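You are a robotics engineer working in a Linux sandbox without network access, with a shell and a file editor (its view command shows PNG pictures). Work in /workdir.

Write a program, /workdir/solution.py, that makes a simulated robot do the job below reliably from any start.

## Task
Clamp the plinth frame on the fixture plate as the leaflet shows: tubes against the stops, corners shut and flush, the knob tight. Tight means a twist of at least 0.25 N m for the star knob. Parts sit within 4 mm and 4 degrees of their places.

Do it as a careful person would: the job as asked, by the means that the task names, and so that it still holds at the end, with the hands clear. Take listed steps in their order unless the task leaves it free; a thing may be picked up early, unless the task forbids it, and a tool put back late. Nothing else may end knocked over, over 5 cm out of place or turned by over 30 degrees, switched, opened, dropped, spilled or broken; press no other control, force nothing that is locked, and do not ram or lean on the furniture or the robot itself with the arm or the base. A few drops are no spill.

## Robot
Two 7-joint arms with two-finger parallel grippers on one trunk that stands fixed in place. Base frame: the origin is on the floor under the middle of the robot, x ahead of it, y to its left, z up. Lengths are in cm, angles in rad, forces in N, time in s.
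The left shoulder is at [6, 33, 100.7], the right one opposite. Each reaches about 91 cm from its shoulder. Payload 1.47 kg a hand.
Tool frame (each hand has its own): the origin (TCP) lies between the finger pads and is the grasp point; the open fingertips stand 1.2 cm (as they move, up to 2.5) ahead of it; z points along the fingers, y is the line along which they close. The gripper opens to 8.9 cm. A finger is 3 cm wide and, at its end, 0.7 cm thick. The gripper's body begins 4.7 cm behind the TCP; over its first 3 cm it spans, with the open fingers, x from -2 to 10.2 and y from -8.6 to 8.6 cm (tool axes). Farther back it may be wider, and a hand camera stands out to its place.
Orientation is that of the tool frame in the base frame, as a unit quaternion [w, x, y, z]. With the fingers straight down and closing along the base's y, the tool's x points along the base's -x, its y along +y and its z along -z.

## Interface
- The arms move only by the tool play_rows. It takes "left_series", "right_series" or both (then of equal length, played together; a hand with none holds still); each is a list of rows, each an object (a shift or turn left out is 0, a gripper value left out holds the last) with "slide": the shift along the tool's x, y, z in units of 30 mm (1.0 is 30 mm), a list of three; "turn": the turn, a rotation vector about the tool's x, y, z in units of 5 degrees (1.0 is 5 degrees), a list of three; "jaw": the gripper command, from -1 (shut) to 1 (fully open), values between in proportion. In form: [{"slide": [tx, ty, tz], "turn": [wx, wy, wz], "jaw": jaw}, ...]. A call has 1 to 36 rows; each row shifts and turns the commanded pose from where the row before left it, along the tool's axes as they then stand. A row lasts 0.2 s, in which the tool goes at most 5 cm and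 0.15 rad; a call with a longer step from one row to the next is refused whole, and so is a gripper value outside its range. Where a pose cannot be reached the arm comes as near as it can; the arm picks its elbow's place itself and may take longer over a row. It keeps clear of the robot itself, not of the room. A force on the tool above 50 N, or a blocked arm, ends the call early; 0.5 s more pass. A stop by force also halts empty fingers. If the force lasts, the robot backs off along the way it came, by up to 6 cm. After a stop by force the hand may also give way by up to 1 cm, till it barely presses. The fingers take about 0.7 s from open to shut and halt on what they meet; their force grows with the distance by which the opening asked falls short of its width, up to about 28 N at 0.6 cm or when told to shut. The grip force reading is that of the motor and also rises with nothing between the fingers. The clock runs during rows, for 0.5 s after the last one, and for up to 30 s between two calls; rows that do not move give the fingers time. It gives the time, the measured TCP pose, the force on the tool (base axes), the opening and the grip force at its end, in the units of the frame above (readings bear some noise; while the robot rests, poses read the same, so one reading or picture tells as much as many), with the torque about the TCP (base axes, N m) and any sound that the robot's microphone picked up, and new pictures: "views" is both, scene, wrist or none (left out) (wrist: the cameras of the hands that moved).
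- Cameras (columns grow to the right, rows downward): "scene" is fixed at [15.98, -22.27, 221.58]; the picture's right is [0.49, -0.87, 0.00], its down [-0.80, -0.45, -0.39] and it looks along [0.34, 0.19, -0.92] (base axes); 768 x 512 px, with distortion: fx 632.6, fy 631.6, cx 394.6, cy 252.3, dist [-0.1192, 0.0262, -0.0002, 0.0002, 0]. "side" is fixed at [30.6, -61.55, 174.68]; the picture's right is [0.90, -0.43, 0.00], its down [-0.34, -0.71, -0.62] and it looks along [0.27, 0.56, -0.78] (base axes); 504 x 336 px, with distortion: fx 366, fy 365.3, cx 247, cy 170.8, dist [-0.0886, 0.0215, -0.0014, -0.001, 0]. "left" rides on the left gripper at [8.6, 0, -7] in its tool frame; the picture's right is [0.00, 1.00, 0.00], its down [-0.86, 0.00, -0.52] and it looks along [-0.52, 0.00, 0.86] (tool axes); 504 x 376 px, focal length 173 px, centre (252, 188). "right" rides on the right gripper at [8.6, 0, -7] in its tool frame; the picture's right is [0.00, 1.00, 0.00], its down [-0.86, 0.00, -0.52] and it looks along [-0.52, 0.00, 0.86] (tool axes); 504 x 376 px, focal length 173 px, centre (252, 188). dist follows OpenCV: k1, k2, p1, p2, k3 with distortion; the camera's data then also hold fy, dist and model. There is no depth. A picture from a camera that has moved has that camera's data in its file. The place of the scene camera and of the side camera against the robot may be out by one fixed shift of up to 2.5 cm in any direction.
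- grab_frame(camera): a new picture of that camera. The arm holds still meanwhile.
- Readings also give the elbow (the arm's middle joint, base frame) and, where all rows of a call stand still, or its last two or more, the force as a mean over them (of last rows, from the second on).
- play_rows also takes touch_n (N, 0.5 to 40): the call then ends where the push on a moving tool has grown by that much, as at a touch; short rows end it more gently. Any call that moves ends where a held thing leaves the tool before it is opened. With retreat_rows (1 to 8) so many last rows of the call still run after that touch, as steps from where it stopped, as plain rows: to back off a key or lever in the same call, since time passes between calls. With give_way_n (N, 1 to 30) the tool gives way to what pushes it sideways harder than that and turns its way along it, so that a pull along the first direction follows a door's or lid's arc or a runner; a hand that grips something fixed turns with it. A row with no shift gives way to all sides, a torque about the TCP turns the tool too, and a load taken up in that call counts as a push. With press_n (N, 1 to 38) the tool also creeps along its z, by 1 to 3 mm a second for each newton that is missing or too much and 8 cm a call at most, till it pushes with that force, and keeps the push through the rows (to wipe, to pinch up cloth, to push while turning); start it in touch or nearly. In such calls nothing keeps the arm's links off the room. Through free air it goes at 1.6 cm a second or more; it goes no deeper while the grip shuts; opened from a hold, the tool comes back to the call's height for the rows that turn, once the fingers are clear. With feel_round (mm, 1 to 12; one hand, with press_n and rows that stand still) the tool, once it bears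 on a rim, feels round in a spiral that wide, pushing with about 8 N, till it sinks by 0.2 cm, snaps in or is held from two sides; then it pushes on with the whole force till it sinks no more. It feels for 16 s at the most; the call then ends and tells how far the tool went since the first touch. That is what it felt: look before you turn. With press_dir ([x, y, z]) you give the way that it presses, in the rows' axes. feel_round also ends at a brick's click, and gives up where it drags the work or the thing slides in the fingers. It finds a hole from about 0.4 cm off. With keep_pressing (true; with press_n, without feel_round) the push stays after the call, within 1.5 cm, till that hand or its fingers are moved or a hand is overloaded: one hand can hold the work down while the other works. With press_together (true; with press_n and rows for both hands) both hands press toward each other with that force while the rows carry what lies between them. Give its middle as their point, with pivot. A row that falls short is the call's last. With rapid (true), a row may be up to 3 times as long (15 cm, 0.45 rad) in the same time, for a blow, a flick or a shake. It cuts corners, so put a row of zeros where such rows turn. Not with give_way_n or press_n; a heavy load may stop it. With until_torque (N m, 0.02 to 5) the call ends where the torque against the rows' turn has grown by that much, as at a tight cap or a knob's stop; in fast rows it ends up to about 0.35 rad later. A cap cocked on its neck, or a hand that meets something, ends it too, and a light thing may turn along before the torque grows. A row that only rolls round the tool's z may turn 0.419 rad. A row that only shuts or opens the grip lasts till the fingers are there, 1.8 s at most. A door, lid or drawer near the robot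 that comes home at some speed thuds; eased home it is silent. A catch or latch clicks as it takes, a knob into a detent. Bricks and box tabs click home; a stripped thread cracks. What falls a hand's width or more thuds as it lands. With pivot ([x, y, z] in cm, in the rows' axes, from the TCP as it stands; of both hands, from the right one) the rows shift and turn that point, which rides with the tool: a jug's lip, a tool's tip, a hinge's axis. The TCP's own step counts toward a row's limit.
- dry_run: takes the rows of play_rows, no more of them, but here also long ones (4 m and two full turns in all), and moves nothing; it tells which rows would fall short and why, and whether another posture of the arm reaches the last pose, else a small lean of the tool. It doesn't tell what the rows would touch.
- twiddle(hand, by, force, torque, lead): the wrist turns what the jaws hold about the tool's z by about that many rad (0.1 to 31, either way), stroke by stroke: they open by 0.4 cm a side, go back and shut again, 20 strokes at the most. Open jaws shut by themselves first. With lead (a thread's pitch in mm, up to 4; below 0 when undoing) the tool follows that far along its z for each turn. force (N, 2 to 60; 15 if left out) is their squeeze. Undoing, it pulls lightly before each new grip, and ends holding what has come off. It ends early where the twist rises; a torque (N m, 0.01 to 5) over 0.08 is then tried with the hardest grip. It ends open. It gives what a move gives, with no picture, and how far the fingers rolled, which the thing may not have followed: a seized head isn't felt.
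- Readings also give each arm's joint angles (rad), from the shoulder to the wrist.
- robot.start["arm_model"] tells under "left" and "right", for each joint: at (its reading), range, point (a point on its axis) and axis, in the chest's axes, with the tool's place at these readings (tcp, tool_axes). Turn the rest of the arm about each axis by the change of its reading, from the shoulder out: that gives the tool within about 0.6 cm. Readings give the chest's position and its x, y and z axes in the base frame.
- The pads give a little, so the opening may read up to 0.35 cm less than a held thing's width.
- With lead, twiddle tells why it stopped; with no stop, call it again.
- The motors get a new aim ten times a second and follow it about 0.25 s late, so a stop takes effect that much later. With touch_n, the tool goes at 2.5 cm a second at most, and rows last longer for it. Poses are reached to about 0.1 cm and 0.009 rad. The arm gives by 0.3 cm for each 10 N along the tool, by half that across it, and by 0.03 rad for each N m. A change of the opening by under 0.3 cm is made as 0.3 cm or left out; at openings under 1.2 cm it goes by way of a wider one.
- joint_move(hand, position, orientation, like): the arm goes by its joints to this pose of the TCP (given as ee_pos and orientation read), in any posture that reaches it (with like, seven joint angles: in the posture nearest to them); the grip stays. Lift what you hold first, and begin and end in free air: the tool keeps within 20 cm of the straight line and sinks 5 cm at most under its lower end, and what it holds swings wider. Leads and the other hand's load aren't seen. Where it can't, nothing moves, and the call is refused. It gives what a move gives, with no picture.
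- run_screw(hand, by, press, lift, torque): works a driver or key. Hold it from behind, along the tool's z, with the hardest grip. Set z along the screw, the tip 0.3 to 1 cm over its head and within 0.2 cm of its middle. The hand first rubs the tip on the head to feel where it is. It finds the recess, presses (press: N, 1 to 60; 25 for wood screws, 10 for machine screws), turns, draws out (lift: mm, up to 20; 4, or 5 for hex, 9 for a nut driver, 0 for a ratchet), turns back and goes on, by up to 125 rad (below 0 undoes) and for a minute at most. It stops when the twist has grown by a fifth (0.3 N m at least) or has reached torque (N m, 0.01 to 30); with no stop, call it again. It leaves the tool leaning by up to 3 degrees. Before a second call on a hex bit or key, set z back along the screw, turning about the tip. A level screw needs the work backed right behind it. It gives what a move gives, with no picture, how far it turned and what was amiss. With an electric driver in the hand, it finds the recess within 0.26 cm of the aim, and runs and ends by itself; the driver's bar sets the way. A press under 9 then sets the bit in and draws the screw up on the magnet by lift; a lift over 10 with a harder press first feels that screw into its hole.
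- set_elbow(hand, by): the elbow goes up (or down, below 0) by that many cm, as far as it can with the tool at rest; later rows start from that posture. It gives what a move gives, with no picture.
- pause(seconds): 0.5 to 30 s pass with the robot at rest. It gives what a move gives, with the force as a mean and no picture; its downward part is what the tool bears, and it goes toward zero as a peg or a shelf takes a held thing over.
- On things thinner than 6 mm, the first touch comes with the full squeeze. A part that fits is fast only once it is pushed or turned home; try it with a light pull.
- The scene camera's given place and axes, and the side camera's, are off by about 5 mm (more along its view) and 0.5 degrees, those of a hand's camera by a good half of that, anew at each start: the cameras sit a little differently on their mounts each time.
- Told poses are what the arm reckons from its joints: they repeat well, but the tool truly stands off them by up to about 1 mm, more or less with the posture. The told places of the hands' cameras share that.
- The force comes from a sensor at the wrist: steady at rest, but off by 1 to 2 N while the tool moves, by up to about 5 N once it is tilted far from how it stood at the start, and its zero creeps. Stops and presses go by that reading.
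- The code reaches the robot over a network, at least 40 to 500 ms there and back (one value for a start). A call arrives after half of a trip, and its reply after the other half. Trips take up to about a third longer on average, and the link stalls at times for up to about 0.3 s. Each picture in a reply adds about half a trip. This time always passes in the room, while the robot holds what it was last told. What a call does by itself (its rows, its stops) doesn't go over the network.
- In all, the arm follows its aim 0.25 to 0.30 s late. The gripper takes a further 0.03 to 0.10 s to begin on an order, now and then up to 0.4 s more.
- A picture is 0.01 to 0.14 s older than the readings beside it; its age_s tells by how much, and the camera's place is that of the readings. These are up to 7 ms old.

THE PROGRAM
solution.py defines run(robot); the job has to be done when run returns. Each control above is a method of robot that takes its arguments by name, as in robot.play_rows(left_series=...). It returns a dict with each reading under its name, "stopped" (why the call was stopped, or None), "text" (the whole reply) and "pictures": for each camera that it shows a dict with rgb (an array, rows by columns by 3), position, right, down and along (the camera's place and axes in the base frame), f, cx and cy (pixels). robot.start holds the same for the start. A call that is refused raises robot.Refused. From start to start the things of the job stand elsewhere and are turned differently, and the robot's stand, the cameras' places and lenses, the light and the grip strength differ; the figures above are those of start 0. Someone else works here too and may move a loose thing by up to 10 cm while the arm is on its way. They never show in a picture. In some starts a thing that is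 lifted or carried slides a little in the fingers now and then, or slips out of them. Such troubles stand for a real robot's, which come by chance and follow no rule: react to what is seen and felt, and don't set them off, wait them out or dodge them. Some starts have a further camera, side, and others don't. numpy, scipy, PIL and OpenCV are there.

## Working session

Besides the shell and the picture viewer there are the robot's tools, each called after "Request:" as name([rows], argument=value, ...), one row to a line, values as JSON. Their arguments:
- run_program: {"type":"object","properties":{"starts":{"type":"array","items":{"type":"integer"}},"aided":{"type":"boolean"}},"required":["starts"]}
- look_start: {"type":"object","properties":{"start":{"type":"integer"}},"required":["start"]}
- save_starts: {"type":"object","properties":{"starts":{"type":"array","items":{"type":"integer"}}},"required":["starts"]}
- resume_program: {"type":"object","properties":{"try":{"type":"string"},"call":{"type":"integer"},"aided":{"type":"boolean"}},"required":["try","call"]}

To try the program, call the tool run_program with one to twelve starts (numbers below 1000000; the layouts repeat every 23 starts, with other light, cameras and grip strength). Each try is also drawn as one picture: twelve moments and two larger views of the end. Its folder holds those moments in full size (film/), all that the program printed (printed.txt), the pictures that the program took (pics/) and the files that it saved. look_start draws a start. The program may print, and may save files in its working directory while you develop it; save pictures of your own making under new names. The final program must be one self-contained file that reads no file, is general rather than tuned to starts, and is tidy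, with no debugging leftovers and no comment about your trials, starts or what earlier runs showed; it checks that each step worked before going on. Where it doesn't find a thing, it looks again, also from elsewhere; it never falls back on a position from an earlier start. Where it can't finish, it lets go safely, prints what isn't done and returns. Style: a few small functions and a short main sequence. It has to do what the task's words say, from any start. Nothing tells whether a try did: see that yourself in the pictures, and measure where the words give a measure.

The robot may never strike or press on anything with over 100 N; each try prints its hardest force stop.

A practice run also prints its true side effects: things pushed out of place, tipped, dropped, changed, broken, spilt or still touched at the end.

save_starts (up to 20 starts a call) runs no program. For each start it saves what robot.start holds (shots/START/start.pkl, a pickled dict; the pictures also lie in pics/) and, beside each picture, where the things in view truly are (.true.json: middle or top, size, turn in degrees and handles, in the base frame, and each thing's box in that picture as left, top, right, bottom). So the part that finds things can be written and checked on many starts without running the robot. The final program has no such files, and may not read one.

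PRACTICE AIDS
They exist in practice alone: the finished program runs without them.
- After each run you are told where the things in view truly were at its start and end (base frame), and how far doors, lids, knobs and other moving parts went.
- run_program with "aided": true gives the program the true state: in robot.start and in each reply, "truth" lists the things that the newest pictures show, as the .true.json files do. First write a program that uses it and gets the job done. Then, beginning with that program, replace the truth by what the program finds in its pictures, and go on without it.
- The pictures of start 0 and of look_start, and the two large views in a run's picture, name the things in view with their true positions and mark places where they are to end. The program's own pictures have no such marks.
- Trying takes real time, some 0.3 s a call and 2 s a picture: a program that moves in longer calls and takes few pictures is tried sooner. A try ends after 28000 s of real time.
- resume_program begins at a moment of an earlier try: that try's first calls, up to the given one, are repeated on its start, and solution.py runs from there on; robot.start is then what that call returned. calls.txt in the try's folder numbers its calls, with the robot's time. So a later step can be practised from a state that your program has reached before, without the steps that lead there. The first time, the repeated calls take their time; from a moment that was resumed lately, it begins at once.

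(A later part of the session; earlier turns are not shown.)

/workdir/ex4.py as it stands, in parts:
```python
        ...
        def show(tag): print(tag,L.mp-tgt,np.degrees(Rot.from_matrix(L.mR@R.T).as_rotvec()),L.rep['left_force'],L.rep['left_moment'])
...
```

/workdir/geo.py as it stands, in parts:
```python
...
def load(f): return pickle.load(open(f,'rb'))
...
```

Request:
run_program(starts=[12,13,14,15,16,17,18,19,20,21,22], aided=true)

```text
start 12: the program ran to its end; ended at 48 s after 27 calls; force stops 0; side effects: none; picture: runs/008_start12/film.png
truly, at the start (base frame, cm): locating stop middle [67.6, -12.9, 76.9], turned -93.0 degrees; locating stop middle [73.2, -13.2, 76.9], turned -93.0 degrees; locating stop middle [68.6, -33.9, 76.5], turned 6.0 degrees; locating stop middle [71.9, -24.6, 76.5], turned -128.0 degrees; long tube middle [54.1, 26.7, 75.0], turned -173.0 degrees; short tube middle [46.0, 35.4, 75.0], turned -99.0 degrees; short tube middle [82.4, 33.6, 75.0], turned -109.0 degrees; long tube middle [65.0, 32.0, 75.0], turned 0.0 degrees; clamp bar middle [44.8, -7.3, 74.6], turned 174.0 degrees; star knob middle [60.4, -27.1, 75.3], turned -177.0 degrees
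truly, at the end (base frame, cm): locating stop middle [67.6, -12.9, 76.9], turned -93.0 degrees; locating stop middle [73.2, -13.2, 76.9], turned -93.0 degrees; locating stop middle [68.6, -33.9, 76.5], turned 6.0 degrees; locating stop middle [71.9, -24.6, 76.5], turned -128.0 degrees; long tube middle [54.1, 26.7, 75.0], turned -173.0 degrees; short tube middle [46.0, 35.4, 75.0], turned -99.0 degrees; short tube middle [82.4, 33.6, 75.0], turned -109.0 degrees; long tube middle [65.0, 32.0, 75.0], turned 0.0 degrees; clamp bar middle [44.8, -7.3, 74.6], turned 174.0 degrees; star knob middle [60.4, -27.1, 75.3], turned -177.0 degrees; ball handle middle [61.5, 47.0, 76.5], turned -90.0 degrees; push cap middle [55.5, 47.5, 74.8], turned -90.0 degrees; angle stop middle [68.5, 46.0, 76.5], turned -90.0 degrees; square stop rack middle [70.2, -15.8, 75.2], turned -93.0 degrees; bending lever middle [60.7, 53.5, 76.2], turned 0.0 degrees; tall stop middle [73.5, 46.0, 77.3], turned -90.0 degrees
jm left [56.01 38.03 97.04] [0.234, 0.113, -0.347, 1.902, 0.038, 1.133, -0.131] None
jm right [ 55.99 -37.99  96.98] [0.089, 0.11, -0.195, 1.904, 0.021, 1.129, -0.117] None
[0.412, 0.461, -0.002, 1.593, -0.002, 1.084, 1.29]
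[0.15, 0.518, 0.508, 1.576, -0.272, 1.119, 1.246]

start 13: the program ran to its end; ended at 51 s after 27 calls; force stops 0; side effects: none; picture: runs/008_start13/film.png
truly, at the start (base frame, cm): locating stop middle [74.6, -22.1, 76.9], turned -88.0 degrees; locating stop middle [88.0, -20.7, 75.3], turned 91.0 degrees; locating stop middle [69.2, -18.8, 76.5], turned 89.0 degrees; locating stop middle [77.4, -34.4, 75.3], turned 177.0 degrees; long tube middle [60.2, 26.9, 75.0], turned 7.0 degrees; short tube middle [51.5, 40.0, 75.0], turned 164.0 degrees; short tube middle [77.8, 33.2, 75.0], turned -125.0 degrees; long tube middle [57.0, 32.6, 75.0], turned 2.0 degrees; clamp bar middle [45.5, -22.6, 74.6], turned -146.0 degrees; star knob middle [61.6, -25.7, 75.3], turned -64.0 degrees; push cap middle [55.5, 47.5, 74.8], turned -90.0 degrees; ball handle middle [61.5, 47.0, 76.5], turned -90.0 degrees
truly, at the end (base frame, cm): locating stop middle [74.6, -22.1, 76.9], turned -88.0 degrees; locating stop middle [88.0, -20.7, 75.3], turned 91.0 degrees; locating stop middle [69.2, -18.8, 76.5], turned 89.0 degrees; locating stop middle [77.4, -34.4, 75.3], turned 177.0 degrees; long tube middle [60.2, 26.9, 75.0], turned 7.0 degrees; short tube middle [51.5, 40.0, 75.0], turned 164.0 degrees; short tube middle [77.8, 33.2, 75.0], turned -125.0 degrees; long tube middle [57.0, 32.6, 75.0], turned 2.0 degrees; clamp bar middle [45.5, -22.6, 74.6], turned -146.0 degrees; star knob middle [61.6, -25.7, 75.3], turned -64.0 degrees; ball handle middle [61.5, 47.0, 76.5], turned -90.0 degrees; push cap middle [55.5, 47.5, 74.8], turned -90.0 degrees; angle stop middle [68.5, 46.0, 76.5], turned -90.0 degrees; bending lever middle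 [60.7, 53.5, 76.2], turned 0.0 degrees; tall stop middle [73.5, 46.0, 77.3], turned -90.0 degrees; short stop rack middle [71.0, 46.0, 75.0], turned -90.0 degrees
jm left [55.97 38.04 97.03] [0.271, 0.112, -0.387, 1.908, 0.049, 1.126, -0.136] None
jm right [ 56.   -37.98  97.01] [0.099, 0.113, -0.209, 1.899, 0.026, 1.136, -0.12] None
[0.424, 0.461, -0.021, 1.593, 0.014, 1.086, 1.274]
[0.147, 0.517, 0.511, 1.58, -0.267, 1.115, 1.243]

start 14: the program ran to its end; ended at 54 s after 27 calls; force stops 0; side effects: none; picture: runs/008_start14/film.png
truly, at the start (base frame, cm): locating stop middle [72.6, -13.4, 76.5], turned -24.0 degrees; locating stop middle [74.8, -20.7, 76.9], turned -90.0 degrees; locating stop middle [66.5, -31.7, 76.5], turned 135.0 degrees; locating stop middle [81.1, -27.3, 75.2], turned 102.0 degrees; long tube middle [56.4, 24.5, 75.0], turned -171.0 degrees; short tube middle [44.2, 36.5, 75.0], turned 50.0 degrees; short tube middle [68.0, 35.9, 75.0], turned 12.0 degrees; long tube middle [71.5, 30.8, 75.0], turned -2.0 degrees; clamp bar middle [84.7, -25.5, 74.6], turned -172.0 degrees; star knob middle [60.4, -21.1, 75.3], turned -162.0 degrees; square stop rack middle [72.0, -23.5, 75.2], turned -90.0 degrees; push cap middle [55.5, 47.5, 74.8], turned -90.0 degrees; ball handle middle [61.5, 47.0, 76.5], turned -90.0 degrees
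truly, at the end (base frame, cm): locating stop middle [72.6, -13.4, 76.5], turned -24.0 degrees; locating stop middle [74.8, -20.7, 76.9], turned -90.0 degrees; locating stop middle [66.5, -31.7, 76.5], turned 135.0 degrees; locating stop middle [81.1, -27.3, 75.2], turned 102.0 degrees; long tube middle [56.4, 24.5, 75.0], turned -171.0 degrees; short tube middle [44.2, 36.5, 75.0], turned 50.0 degrees; short tube middle [68.0, 35.9, 75.0], turned 12.0 degrees; long tube middle [71.5, 30.8, 75.0], turned -2.0 degrees; clamp bar middle [84.7, -25.5, 74.6], turned -172.0 degrees; star knob middle [60.4, -21.1, 75.3], turned -162.0 degrees; ball handle middle [61.5, 47.0, 76.5], turned -90.0 degrees; push cap middle [55.5, 47.5, 74.8], turned -90.0 degrees; angle stop middle [68.5, 46.0, 76.5], turned -90.0 degrees; bending lever middle [60.7, 53.5, 76.2], turned 0.0 degrees; tall stop middle [73.5, 46.0, 77.3], turned -90.0 degrees; short stop rack middle [71.0, 46.0, 75.0], turned -90.0 degrees
jm left [56.   38.08 96.99] [0.281, 0.119, -0.401, 1.901, 0.054, 1.134, -0.138] None
jm right [ 56.05 -38.06  96.98] [0.239, 0.117, -0.36, 1.901, 0.051, 1.134, -0.138] None
[0.394, 0.457, 0.017, 1.595, -0.012, 1.084, 1.292]
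[0.241, 0.496, 0.387, 1.58, -0.197, 1.107, 1.201]

start 15: the program ran to its end; ended at 48 s after 27 calls; force stops 0; side effects: none; picture: runs/008_start15/film.png
truly, at the start (base frame, cm): locating stop middle [60.8, -14.8, 76.5], turned 179.0 degrees; locating stop middle [80.4, -23.8, 76.5], turned -31.0 degrees; locating stop middle [68.6, -32.9, 76.5], turned 100.0 degrees; locating stop middle [80.4, -33.9, 76.5], turned 132.0 degrees; long tube middle [62.0, 25.6, 75.0], turned -4.0 degrees; short tube middle [54.8, 37.6, 75.0], turned 32.0 degrees; short tube middle [68.7, 38.9, 75.0], turned 19.0 degrees; long tube middle [66.6, 31.8, 75.0], turned 1.0 degrees; clamp bar middle [63.1, -28.1, 74.6], turned -8.0 degrees; star knob middle [54.8, -23.9, 75.3], turned -82.0 degrees; push cap middle [55.5, 47.5, 74.8], turned -90.0 degrees; ball handle middle [61.5, 47.0, 76.5], turned -90.0 degrees
truly, at the end (base frame, cm): locating stop middle [60.8, -14.8, 76.5], turned 179.0 degrees; locating stop middle [80.4, -23.8, 76.5], turned -31.0 degrees; locating stop middle [68.6, -32.9, 76.5], turned 100.0 degrees; locating stop middle [80.4, -33.9, 76.5], turned 132.0 degrees; long tube middle [62.0, 25.6, 75.0], turned -4.0 degrees; short tube middle [54.8, 37.6, 75.0], turned 32.0 degrees; short tube middle [68.7, 38.9, 75.0], turned 19.0 degrees; long tube middle [66.6, 31.8, 75.0], turned 1.0 degrees; clamp bar middle [63.1, -28.1, 74.6], turned -8.0 degrees; star knob middle [54.8, -23.9, 75.3], turned -82.0 degrees; ball handle middle [61.5, 47.0, 76.5], turned -90.0 degrees; push cap middle [55.5, 47.5, 74.8], turned -90.0 degrees; angle stop middle [68.5, 46.0, 76.5], turned -90.0 degrees; bending lever middle [60.7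, 53.5, 76.2], turned 0.0 degrees; tall stop middle [73.5, 46.0, 77.3], turned -90.0 degrees; short stop rack middle [71.0, 46.0, 75.0], turned -90.0 degrees
jm left [56.03 38.02 97.03] [0.241, 0.113, -0.358, 1.904, 0.045, 1.129, -0.133] None
jm right [ 56.02 -37.94  96.96] [0.099, 0.108, -0.206, 1.908, 0.023, 1.126, -0.117] None
[0.408, 0.463, 0.0, 1.59, 0.002, 1.091, 1.283]
[0.161, 0.513, 0.494, 1.581, -0.26, 1.114, 1.237]

start 16: the program ran to its end; ended at 43 s after 27 calls; force stops 0; side effects: none; picture: runs/008_start16/film.png
truly, at the start (base frame, cm): locating stop middle [69.0, -21.0, 76.9], turned -97.0 degrees; locating stop middle [73.0, -12.2, 76.5], turned -23.0 degrees; locating stop middle [70.1, -32.9, 76.5], turned 29.0 degrees; locating stop middle [73.8, -27.3, 76.9], turned -97.0 degrees; long tube middle [58.1, 23.5, 75.0], turned -9.0 degrees; short tube middle [55.6, 40.8, 75.0], turned 65.0 degrees; short tube middle [68.0, 39.5, 75.0], turned 3.0 degrees; long tube middle [73.1, 33.2, 75.0], turned 0.0 degrees; clamp bar middle [63.0, -11.6, 74.6], turned 90.0 degrees; star knob middle [54.7, -23.6, 75.3], turned 71.0 degrees; push cap middle [55.5, 47.5, 74.8], turned -90.0 degrees
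truly, at the end (base frame, cm): locating stop middle [69.0, -21.0, 76.9], turned -97.0 degrees; locating stop middle [73.0, -12.2, 76.5], turned -23.0 degrees; locating stop middle [70.1, -32.9, 76.5], turned 29.0 degrees; locating stop middle [73.8, -27.3, 76.9], turned -97.0 degrees; long tube middle [58.1, 23.5, 75.0], turned -9.0 degrees; short tube middle [55.6, 40.8, 75.0], turned 65.0 degrees; short tube middle [68.0, 39.5, 75.0], turned 3.0 degrees; long tube middle [73.1, 33.2, 75.0], turned 0.0 degrees; clamp bar middle [63.0, -11.6, 74.6], turned 90.0 degrees; star knob middle [54.7, -23.6, 75.3], turned 71.0 degrees; ball handle middle [61.5, 47.0, 76.5], turned -90.0 degrees; push cap middle [55.5, 47.5, 74.8], turned -90.0 degrees; angle stop middle [68.5, 46.0, 76.5], turned -90.0 degrees; bending lever middle [60.7, 53.5, 76.2], turned 0.0 degrees; tall stop middle [73.5, 46.0, 77.3], turned -90.0 degrees; short stop rack middle [71.0, 46.0, 75.0], turned -90.0 degrees
jm left [56.04 37.98 96.99] [0.12, 0.11, -0.229, 1.906, 0.026, 1.127, -0.122] None
jm right [ 55.99 -38.01  97.01] [0.126, 0.113, -0.237, 1.899, 0.031, 1.136, -0.124] None
[0.396, 0.466, 0.014, 1.585, -0.007, 1.093, 1.292]
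[0.248, 0.497, 0.386, 1.574, -0.202, 1.114, 1.206]

start 17: the program ran to its end; ended at 54 s after 27 calls; force stops 0; side effects: none; picture: runs/008_start17/film.png
truly, at the start (base frame, cm): locating stop middle [67.0, -17.9, 76.9], turned -88.0 degrees; locating stop middle [82.6, -21.6, 76.5], turned -32.0 degrees; locating stop middle [67.2, -23.5, 76.9], turned -88.0 degrees; locating stop middle [61.2, -30.3, 76.5], turned 111.0 degrees; long tube middle [62.1, 22.1, 75.0], turned 3.0 degrees; short tube middle [58.1, 41.3, 75.0], turned -2.0 degrees; short tube middle [86.4, 40.4, 75.0], turned -62.0 degrees; long tube middle [55.9, 31.0, 75.0], turned 15.0 degrees; clamp bar middle [46.7, -0.3, 74.6], turned -64.0 degrees; star knob middle [45.2, -8.6, 75.3], turned -28.0 degrees; push cap middle [55.5, 47.5, 74.8], turned -90.0 degrees; square stop rack middle [69.9, -20.6, 75.2], turned -88.0 degrees; bending lever middle [60.7, 53.5, 76.2], turned 0.0 degrees; ball handle middle [61.5, 47.0, 76.5], turned -90.0 degrees; spacer ring middle [55.0, 85.5, 74.4], turned -90.0 degrees
truly, at the end (base frame, cm): locating stop middle [67.0, -17.9, 76.9], turned -88.0 degrees; locating stop middle [82.6, -21.6, 76.5], turned -32.0 degrees; locating stop middle [67.2, -23.5, 76.9], turned -88.0 degrees; locating stop middle [61.2, -30.3, 76.5], turned 111.0 degrees; long tube middle [62.1, 22.1, 75.0], turned 3.0 degrees; short tube middle [58.1, 41.3, 75.0], turned -2.0 degrees; short tube middle [86.4, 40.4, 75.0], turned -62.0 degrees; long tube middle [55.9, 31.0, 75.0], turned 15.0 degrees; clamp bar middle [46.7, -0.3, 74.6], turned -64.0 degrees; star knob middle [45.2, -8.6, 75.3], turned -28.0 degrees; ball handle middle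 [61.5, 47.0, 76.5], turned -90.0 degrees; push cap middle [55.5, 47.5, 74.8], turned -90.0 degrees; angle stop middle [68.5, 46.0, 76.5], turned -90.0 degrees; bending lever middle [60.7, 53.5, 76.2], turned 0.0 degrees; tall stop middle [73.5, 46.0, 77.3], turned -90.0 degrees; short stop rack middle [71.0, 46.0, 75.0], turned -90.0 degrees
jm left [56.02 37.99 97.04] [0.188, 0.115, -0.3, 1.897, 0.035, 1.138, -0.124] None
jm right [ 56.03 -38.03  96.97] [0.281, 0.117, -0.398, 1.904, 0.049, 1.129, -0.136] None
[0.382, 0.466, 0.033, 1.583, -0.017, 1.093, 1.293]
[0.23, 0.497, 0.405, 1.58, -0.211, 1.108, 1.211]

start 18: the program ran to its end; ended at 44 s after 27 calls; force stops 0; side effects: none; picture: runs/008_start18/film.png
truly, at the start (base frame, cm): locating stop middle [64.7, -18.0, 76.5], turned -85.0 degrees; locating stop middle [84.5, -16.8, 76.5], turned 64.0 degrees; locating stop middle [67.7, -30.7, 76.9], turned -102.0 degrees; locating stop middle [87.2, -25.8, 76.5], turned -29.0 degrees; long tube middle [57.6, 26.4, 75.0], turned -9.0 degrees; short tube middle [47.3, 41.6, 75.0], turned -99.0 degrees; short tube middle [80.0, 36.6, 75.0], turned 176.0 degrees; long tube middle [65.6, 32.0, 75.0], turned 0.0 degrees; clamp bar middle [45.0, -19.1, 74.6], turned 159.0 degrees; star knob middle [65.7, -11.6, 75.3], turned -155.0 degrees; square stop rack middle [71.0, -28.6, 75.2], turned -102.0 degrees; push cap middle [55.5, 47.5, 74.8], turned -90.0 degrees
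truly, at the end (base frame, cm): locating stop middle [64.7, -18.0, 76.5], turned -85.0 degrees; locating stop middle [84.5, -16.8, 76.5], turned 64.0 degrees; locating stop middle [67.7, -30.7, 76.9], turned -102.0 degrees; locating stop middle [87.2, -25.8, 76.5], turned -29.0 degrees; long tube middle [57.6, 26.4, 75.0], turned -9.0 degrees; short tube middle [47.3, 41.6, 75.0], turned -99.0 degrees; short tube middle [80.0, 36.6, 75.0], turned 176.0 degrees; long tube middle [65.6, 32.0, 75.0], turned 0.0 degrees; clamp bar middle [45.0, -19.1, 74.6], turned 159.0 degrees; star knob middle [65.7, -11.6, 75.3], turned -155.0 degrees; ball handle middle [61.5, 47.0, 76.5], turned -90.0 degrees; push cap middle [55.5, 47.5, 74.8], turned -90.0 degrees; angle stop middle [68.5, 46.0, 76.5], turned -90.0 degrees; bending lever middle [60.7, 53.5, 76.2], turned 0.0 degrees; tall stop middle [73.5, 46.0, 77.3], turned -90.0 degrees; short stop rack middle [71.0, 46.0, 75.0], turned -90.0 degrees
jm left [56.07 38.   97.03] [0.286, 0.12, -0.405, 1.897, 0.056, 1.138, -0.143] None
jm right [ 56.03 -38.05  96.97] [0.225, 0.113, -0.342, 1.906, 0.045, 1.127, -0.134] None
[0.396, 0.463, 0.017, 1.59, -0.012, 1.089, 1.299]
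[0.239, 0.494, 0.394, 1.581, -0.208, 1.105, 1.208]

start 19: the program ran to its end; ended at 53 s after 27 calls; force stops 0; side effects: none; picture: runs/008_start19/film.png
truly, at the start (base frame, cm): locating stop middle [58.2, -25.5, 76.9], turned -92.0 degrees; locating stop middle [74.4, -9.1, 76.5], turned 170.0 degrees; locating stop middle [78.2, -26.8, 76.5], turned 58.0 degrees; locating stop middle [63.5, -31.3, 76.9], turned -92.0 degrees; long tube middle [57.9, 27.2, 75.0], turned -177.0 degrees; short tube middle [61.0, 39.6, 75.0], turned -178.0 degrees; short tube middle [76.7, 39.4, 75.0], turned 16.0 degrees; long tube middle [54.5, 32.7, 75.0], turned 6.0 degrees; clamp bar middle [55.8, -14.2, 74.6], turned -79.0 degrees; star knob middle [40.9, -18.4, 75.3], turned -124.0 degrees; square stop rack middle [60.9, -28.4, 75.2], turned -92.0 degrees
truly, at the end (base frame, cm): locating stop middle [58.2, -25.5, 76.9], turned -92.0 degrees; locating stop middle [74.4, -9.1, 76.5], turned 170.0 degrees; locating stop middle [78.2, -26.8, 76.5], turned 58.0 degrees; locating stop middle [63.5, -31.3, 76.9], turned -92.0 degrees; long tube middle [57.9, 27.2, 75.0], turned -177.0 degrees; short tube middle [61.0, 39.6, 75.0], turned -178.0 degrees; short tube middle [76.7, 39.4, 75.0], turned 16.0 degrees; long tube middle [54.5, 32.7, 75.0], turned 6.0 degrees; clamp bar middle [55.8, -14.2, 74.6], turned -79.0 degrees; star knob middle [40.9, -18.4, 75.3], turned -124.0 degrees; ball handle middle [61.5, 47.0, 76.5], turned -90.0 degrees; push cap middle [55.5, 47.5, 74.8], turned -90.0 degrees; angle stop middle [68.5, 46.0, 76.5], turned -90.0 degrees; bending lever middle [60.7, 53.5, 76.2], turned 0.0 degrees; tall stop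 middle [73.5, 46.0, 77.3], turned -90.0 degrees; short stop rack middle [71.0, 46.0, 75.0], turned -90.0 degrees
jm left [56.02 38.09 97.02] [0.243, 0.113, -0.36, 1.904, 0.045, 1.127, -0.131] None
jm right [ 56.01 -38.    97.  ] [0.251, 0.117, -0.367, 1.901, 0.044, 1.133, -0.131] None
[0.386, 0.463, 0.028, 1.59, -0.01, 1.087, 1.292]
[0.243, 0.499, 0.389, 1.573, -0.201, 1.114, 1.203]

start 20: the program ran to its end; ended at 43 s after 27 calls; force stops 0; side effects: none; picture: runs/008_start20/film.png
truly, at the start (base frame, cm): locating stop middle [63.8, -18.3, 76.9], turned -79.0 degrees; locating stop middle [70.1, -11.3, 76.5], turned 50.0 degrees; locating stop middle [73.4, -31.5, 76.5], turned -26.0 degrees; locating stop middle [79.8, -19.5, 76.5], turned 15.0 degrees; long tube middle [53.4, 25.6, 75.0], turned -179.0 degrees; short tube middle [50.6, 40.5, 75.0], turned 31.0 degrees; short tube middle [75.8, 39.1, 75.0], turned -170.0 degrees; long tube middle [63.0, 31.3, 75.0], turned -4.0 degrees; clamp bar middle [51.3, -11.7, 74.6], turned 78.0 degrees; star knob middle [54.9, -24.4, 75.3], turned -136.0 degrees; push cap middle [55.5, 47.5, 74.8], turned -90.0 degrees; ball handle middle [61.5, 47.0, 76.5], turned -90.0 degrees
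truly, at the end (base frame, cm): locating stop middle [63.8, -18.3, 76.9], turned -79.0 degrees; locating stop middle [70.1, -11.3, 76.5], turned 50.0 degrees; locating stop middle [73.4, -31.5, 76.5], turned -26.0 degrees; locating stop middle [79.8, -19.5, 76.5], turned 15.0 degrees; long tube middle [53.4, 25.6, 75.0], turned -179.0 degrees; short tube middle [50.6, 40.5, 75.0], turned 31.0 degrees; short tube middle [75.8, 39.1, 75.0], turned -170.0 degrees; long tube middle [63.0, 31.3, 75.0], turned -4.0 degrees; clamp bar middle [51.3, -11.7, 74.6], turned 78.0 degrees; star knob middle [54.9, -24.4, 75.3], turned -136.0 degrees; ball handle middle [61.5, 47.0, 76.5], turned -90.0 degrees; push cap middle [55.5, 47.5, 74.8], turned -90.0 degrees; angle stop middle [68.5, 46.0, 76.5], turned -90.0 degrees; bending lever middle [60.7, 53.5, 76.2], turned 0.0 degrees; tall stop middle [73.5, 46.0, 77.3], turned -90.0 degrees; square stop rack middle [67.1, -20.5, 75.2], turned -79.0 degrees
jm left [56.03 38.07 97.01] [0.276, 0.119, -0.396, 1.899, 0.054, 1.134, -0.14] None
jm right [ 55.97 -37.99  97.04] [0.215, 0.113, -0.328, 1.902, 0.037, 1.133, -0.127] None
[0.393, 0.464, 0.019, 1.588, -0.01, 1.089, 1.288]
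[0.25, 0.496, 0.382, 1.578, -0.199, 1.11, 1.208]

start 21: the program ran to its end; ended at 53 s after 27 calls; force stops 0; side effects: none; picture: runs/008_start21/film.png
truly, at the start (base frame, cm): locating stop middle [68.3, -15.4, 76.5], turned -85.0 degrees; locating stop middle [64.0, -10.7, 76.5], turned -58.0 degrees; locating stop middle [60.7, -31.1, 76.9], turned -85.0 degrees; locating stop middle [81.3, -24.9, 76.5], turned -63.0 degrees; long tube middle [55.9, 26.6, 75.0], turned -3.0 degrees; short tube middle [51.1, 35.1, 75.0], turned 0.0 degrees; short tube middle [69.0, 38.4, 75.0], turned 3.0 degrees; long tube middle [75.0, 33.0, 75.0], turned 3.0 degrees; clamp bar middle [40.1, -6.6, 74.6], turned 5.0 degrees; star knob middle [57.1, -10.7, 75.3], turned -146.0 degrees
truly, at the end (base frame, cm): locating stop middle [68.3, -15.4, 76.5], turned -85.0 degrees; locating stop middle [64.0, -10.7, 76.5], turned -58.0 degrees; locating stop middle [60.7, -31.1, 76.9], turned -85.0 degrees; locating stop middle [81.3, -24.9, 76.5], turned -63.0 degrees; long tube middle [55.9, 26.6, 75.0], turned -3.0 degrees; short tube middle [51.1, 35.1, 75.0], turned 0.0 degrees; short tube middle [69.0, 38.4, 75.0], turned 3.0 degrees; long tube middle [75.0, 33.0, 75.0], turned 3.0 degrees; clamp bar middle [40.1, -6.6, 74.6], turned 5.0 degrees; star knob middle [57.1, -10.7, 75.3], turned -146.0 degrees; ball handle middle [61.5, 47.0, 76.5], turned -90.0 degrees; push cap middle [55.5, 47.5, 74.8], turned -90.0 degrees; angle stop middle [68.5, 46.0, 76.5], turned -90.0 degrees; bending lever middle [60.7, 53.5, 76.2], turned 0.0 degrees; tall stop middle [73.5, 46.0, 77.3], turned -90.0 degrees; short stop rack middle [71.0, 46.0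, 75.0], turned -90.0 degrees
jm left [56.01 38.07 97.01] [0.237, 0.115, -0.354, 1.901, 0.047, 1.133, -0.136] None
jm right [ 56.04 -38.02  96.97] [0.262, 0.12, -0.38, 1.899, 0.049, 1.136, -0.14] None
[0.386, 0.464, 0.028, 1.587, -0.014, 1.093, 1.293]
[0.244, 0.494, 0.386, 1.58, -0.199, 1.105, 1.208]

start 22: the program ran to its end; ended at 44 s after 27 calls; force stops 0; side effects: none; picture: runs/008_start22/film.png
truly, at the start (base frame, cm): locating stop middle [66.6, -19.9, 76.9], turned -97.0 degrees; locating stop middle [89.0, -20.0, 76.5], turned 17.0 degrees; locating stop middle [64.5, -32.4, 76.5], turned 23.0 degrees; locating stop middle [77.7, -16.9, 76.5], turned 82.0 degrees; long tube middle [54.7, 26.4, 75.0], turned -4.0 degrees; short tube middle [69.9, 38.9, 75.0], turned -20.0 degrees; short tube middle [91.6, 35.6, 75.0], turned 76.0 degrees; long tube middle [64.8, 31.5, 75.0], turned 1.0 degrees; clamp bar middle [62.8, -11.8, 74.6], turned -86.0 degrees; star knob middle [42.3, -18.3, 75.3], turned -75.0 degrees; square stop rack middle [69.0, -23.1, 75.2], turned -97.0 degrees
truly, at the end (base frame, cm): locating stop middle [66.6, -19.9, 76.9], turned -97.0 degrees; locating stop middle [89.0, -20.0, 76.5], turned 17.0 degrees; locating stop middle [64.5, -32.4, 76.5], turned 23.0 degrees; locating stop middle [77.7, -16.9, 76.5], turned 82.0 degrees; long tube middle [54.7, 26.4, 75.0], turned -4.0 degrees; short tube middle [69.9, 38.9, 75.0], turned -20.0 degrees; short tube middle [91.6, 35.6, 75.0], turned 76.0 degrees; long tube middle [64.8, 31.5, 75.0], turned 1.0 degrees; clamp bar middle [62.8, -11.8, 74.6], turned -86.0 degrees; star knob middle [42.3, -18.3, 75.3], turned -75.0 degrees; ball handle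 middle [61.5, 47.0, 76.5], turned -90.0 degrees; push cap middle [55.5, 47.5, 74.8], turned -90.0 degrees; angle stop middle [68.5, 46.0, 76.5], turned -90.0 degrees; bending lever middle [60.7, 53.5, 76.2], turned 0.0 degrees; tall stop middle [73.5, 46.0, 77.3], turned -90.0 degrees; short stop rack middle [71.0, 46.0, 75.0], turned -90.0 degrees
jm left [56.03 38.06 96.95] [0.229, 0.117, -0.346, 1.901, 0.044, 1.134, -0.133] None
jm right [ 56.   -38.02  96.98] [0.237, 0.115, -0.353, 1.902, 0.044, 1.133, -0.131] None
[0.384, 0.466, 0.03, 1.583, -0.016, 1.094, 1.295]
[0.239, 0.497, 0.393, 1.576, -0.202, 1.112, 1.208]
```

```bash
cd /workdir; ls runs | tail -3
python3 - <<'E'
import cv2,glob,numpy as np
ims=[]
for s in (1,2,6,7,8,10,11,14,17,18,21,22):
    d=glob.glob(f'runs/00[78]_start{s}')[0]
    im=cv2.imread(d+'/R2.png')[20:300,90:400]; cv2.putText(im,str(s),(5,20),0,.7,(0,0,255),2); ims.append(im)
o=np.vstack([np.hstack(ims[i:i+4]) for i in range(0,12,4)])
cv2.imwrite('v/m.png',cv2.resize(o,None,fx=1.4,fy=1.4,interpolation=cv2.INTER_CUBIC))
E
```

```text
008_start20
008_start21
008_start22
```

View /workdir/v/m.png

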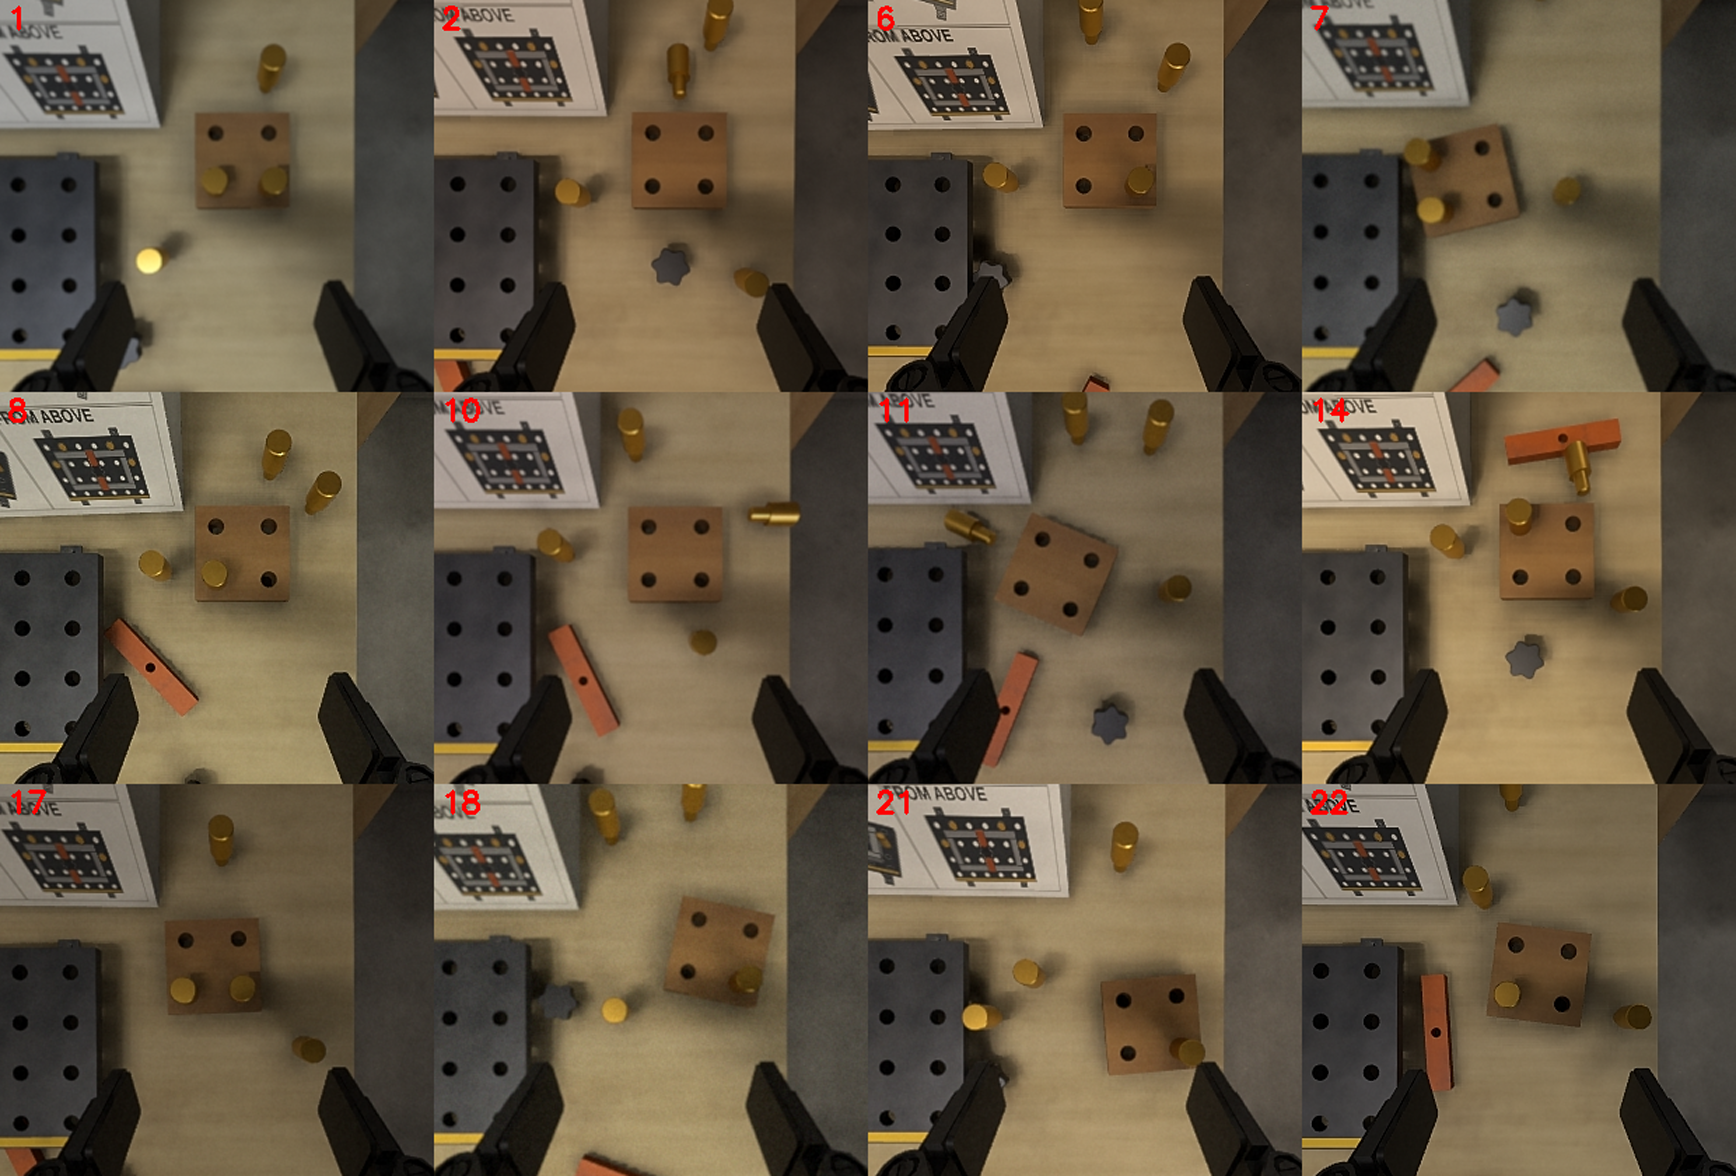

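```bash
cd /workdir && mkdir -p src && cat > src/a_base.py <<'E'
"""Clamps the plinth frame on the fixture plate, in the order that the leaflet shows.

Lengths are in cm and angles in degrees. A pose is a 4 x 4 matrix in the base frame. The
plate's frame has its origin at the foot of the stud, with x away from the yellow stripe.
"""
import itertools
from dataclasses import dataclass

import cv2
import numpy as np
from scipy import ndimage
from scipy.optimize import least_squares
from scipy.spatial.transform import Rotation

BENCH = 74.0
PLATE_TOP = 78.0
STUD_HEIGHT = 4.3
HOLES = np.array([(x, y, 0) for x in np.arange(-7.5, 8, 5) for y in np.arange(-12.5, 13, 5)])
HOLE_RADIUS = 0.78
UP = np.array([0.0, 0.0, 1.0])


class Trouble(Exception):
    """A step went wrong; the message tells how."""


# ---------------------------------------------------------------- geometry

def pose(position=(0, 0, 0), yaw=0.0, pitch=0.0, roll=0.0):
    out = np.eye(4)
    out[:3, :3] = Rotation.from_euler('ZYX', [yaw, pitch, roll], degrees=True).as_matrix()
    out[:3, 3] = position
    return out


def tool_pose(position, heading=0.0, tilt=0.0, roll=0.0):
    """Fingers down with the camera toward `heading`; `tilt` swings the fingers that way."""
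    return pose(position, heading, -tilt, 180 + roll)


def inv(frame):
    return np.linalg.inv(frame)


def apply(frame, points):
    return np.asarray(points, float) @ frame[:3, :3].T + frame[:3, 3]


def shifted(frame, by):
    out = frame.copy()
    out[:3, 3] += by
    return out


def yaw_of(frame):
    return np.degrees(np.arctan2(frame[1, 0], frame[0, 0]))


def wrap(angle, period=360.0):
    return (angle + period / 2) % period - period / 2


def apart(a, b):
    """The level distance between two poses."""
    return np.linalg.norm(a[:2, 3] - b[:2, 3])


def corners(xs, ys, zs):
    return np.array(list(itertools.product(xs, ys, zs)), float)


def disc(radius, z=0.0, count=24):
    angle = np.arange(count) * 2 * np.pi / count
    return np.stack([radius * np.cos(angle), radius * np.sin(angle), np.full(count, z)], -1)


def cylinder(radius, z0, z1):
    return np.vstack([disc(radius, z0), disc(radius, z1)])


# ---------------------------------------------------------------- the hand's shape

CAMERA = np.array([8.6, 0.0, -7.0])
CAMERA_TILT = 31.0
FULL_OPENING = 8.9


def fingertip(opening):
    """How far the fingertips stand ahead of the TCP."""
    return np.interp(opening, [0, 2.5, 4, 6, 8.9], [2.47, 2.53, 2.45, 2.14, 1.27])


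def finger_shape(opening):
    """The fingers and their links, as convex pieces in the tool frame."""
    half, tip = opening / 2, fingertip(opening)
    elbow_y = np.interp(opening, [0, 2.5, 6, 8.9], [5.4, 6.5, 7.8, 8.6])
    elbow_z = np.interp(opening, [0, 2.5, 6, 8.9], [-4.0, -4.3, -5.0, -6.0])
    pad = np.vstack([corners((-1.6, 1.6), (half, half + 0.75), (tip,)),
                     corners((-1.6, 1.6), (half, half + 1.3), (tip - 4.2,))])
    link = np.vstack([corners((-1.6, 1.6), (half, half + 2.0), (tip - 4.2,)),
                      corners((-1.0, 1.0), (elbow_y,), (elbow_z,)),
                      corners((-1.6, 1.6), (0.5,), (-4.9,))])
    return [piece * (1, side, 1) for piece in (pad, link) for side in (1, -1)]
E
cat > src/b_view.py <<'E'


# ---------------------------------------------------------------- pictures

class View:
    """A picture from a hand's camera. `mount` corrects the camera's told place and axes."""

    def __init__(self, picture, tool, opening, mount):
        self.rgb = picture['rgb'].astype(np.float32)
        self.focal = picture['f']
        self.centre = np.array([picture['cx'], picture['cy']]) - 0.5
        self.told_place = np.array(picture['position'], float)
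        self.told_axes = np.array([picture['right'], picture['down'], picture['along']]).T
        self.tool, self.opening = tool, opening
        self.set_mount(mount)
        self.clear = self.clear_of_hand()

    def set_mount(self, mount):
        self.place = self.told_place + self.told_axes @ mount[:3]
        self.axes = self.told_axes @ Rotation.from_rotvec(mount[3:]).as_matrix()

    def pixel(self, points):
        local = (points - self.place) @ self.axes
        return local[..., :2] / np.maximum(local[..., 2:], 0.05) * self.focal + self.centre

    def on_level(self, pixels, z):
        flat = (pixels - self.centre) / self.focal
        rays = np.concatenate([flat, np.ones_like(flat[..., :1])], -1) @ self.axes.T
        return self.place + rays * (z - self.place[2]) / np.minimum(rays[..., 2:], -1e-3)

    def outline(self, points):
        hull = cv2.convexHull(self.pixel(points).astype(np.float32))
        return hull[:, 0].astype(float)

    def mask(self, pieces, grow=0):
        """The pixels that these convex pieces cover."""
        out = np.zeros(self.rgb.shape[:2], np.uint8)
        for piece in pieces:
            hull = np.clip(self.outline(piece), -4000, 4000)
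            cv2.fillConvexPoly(out, np.round(hull * 16).astype(np.int32), 1, shift=4)
        if grow:
            out = cv2.dilate(out, np.ones((2 * grow + 1, 2 * grow + 1), np.uint8))
        return out > 0

    def clear_of_hand(self):
        palm = corners((-2, 3.2), (-5.2, 5.2), (-4.7, -8.0))
        pieces = [apply(self.tool, piece) for piece in finger_shape(self.opening) + [palm]]
        return ~self.mask(pieces, grow=6)

    def sample(self, layer, points, outside=0.0):
        """The layer's values where these points show."""
        pixels = self.pixel(points).astype(np.float32)
        grid = pixels.reshape(-1, pixels.shape[-2], 2)
        values = cv2.remap(np.asarray(layer, np.float32), grid[..., 0], grid[..., 1],
                           cv2.INTER_LINEAR, borderValue=(outside,) * 4)
        return values.reshape(points.shape[:-1] + layer.shape[2:])
E
cat > dev.py <<'E'
import glob,pickle,json,numpy as np,cv2,time
np.set_printoptions(suppress=True,precision=2,linewidth=200)
def src(*names):
    return ''.join(open(f).read() for f in sorted(glob.glob('/workdir/src/*.py')) if not names or f.split('/')[-1][0] in names)
def loadsrc(g,*names):
    open('/tmp/cat_src.py','w').write(src(*names)); exec(compile(src(*names),'/tmp/cat_src.py','exec'),g)
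def survey(s,g):
    d=glob.glob(f'/workdir/runs/00[78]_start{s}')[0]; V={}; T={}
    for a in 'LR':
        for i in range(6):
            pic,truth,p,R=pickle.load(open(f'{d}/{a}{i}.pkl','rb'))
            tool=np.eye(4); tool[:3,:3]=R; tool[:3,3]=p
            V[f'{a}{i}']=g['View'](pic,tool,8.87,np.zeros(6))
            for t in truth: T[(t['name'],tuple(t['centre']))]=t
    return V,list(T.values())
E
python3 - <<'E'
from dev import *
loadsrc(globals(),'a','b')
ims=[]
for f in ['f8.9','f6','f4','f2.5','f0']:
    pic,_,p,R=pickle.load(open(f'runs/004_start0/{f}_own.pkl','rb')); tool=np.eye(4); tool[:3,:3]=R; tool[:3,3]=p
    v=View(pic,tool,float(f[1:]),np.zeros(6)); im=(255*(pic['rgb'][...,::-1]/255)**.5).astype(np.uint8).copy()
    e=v.clear^ndimage.binary_erosion(v.clear); im[e]=(0,0,255)
    for pc in finger_shape(v.opening)[:2]: cv2.polylines(im,[v.outline(apply(tool,pc)).round().astype(np.int32)],True,(0,255,0))
    ims.append(im[150:])
ims.append(ims[0]*0)
cv2.imwrite('v/m.png',np.vstack([np.hstack(ims[:3]),np.hstack(ims[3:])]))
E
```

```text
(no output)
```

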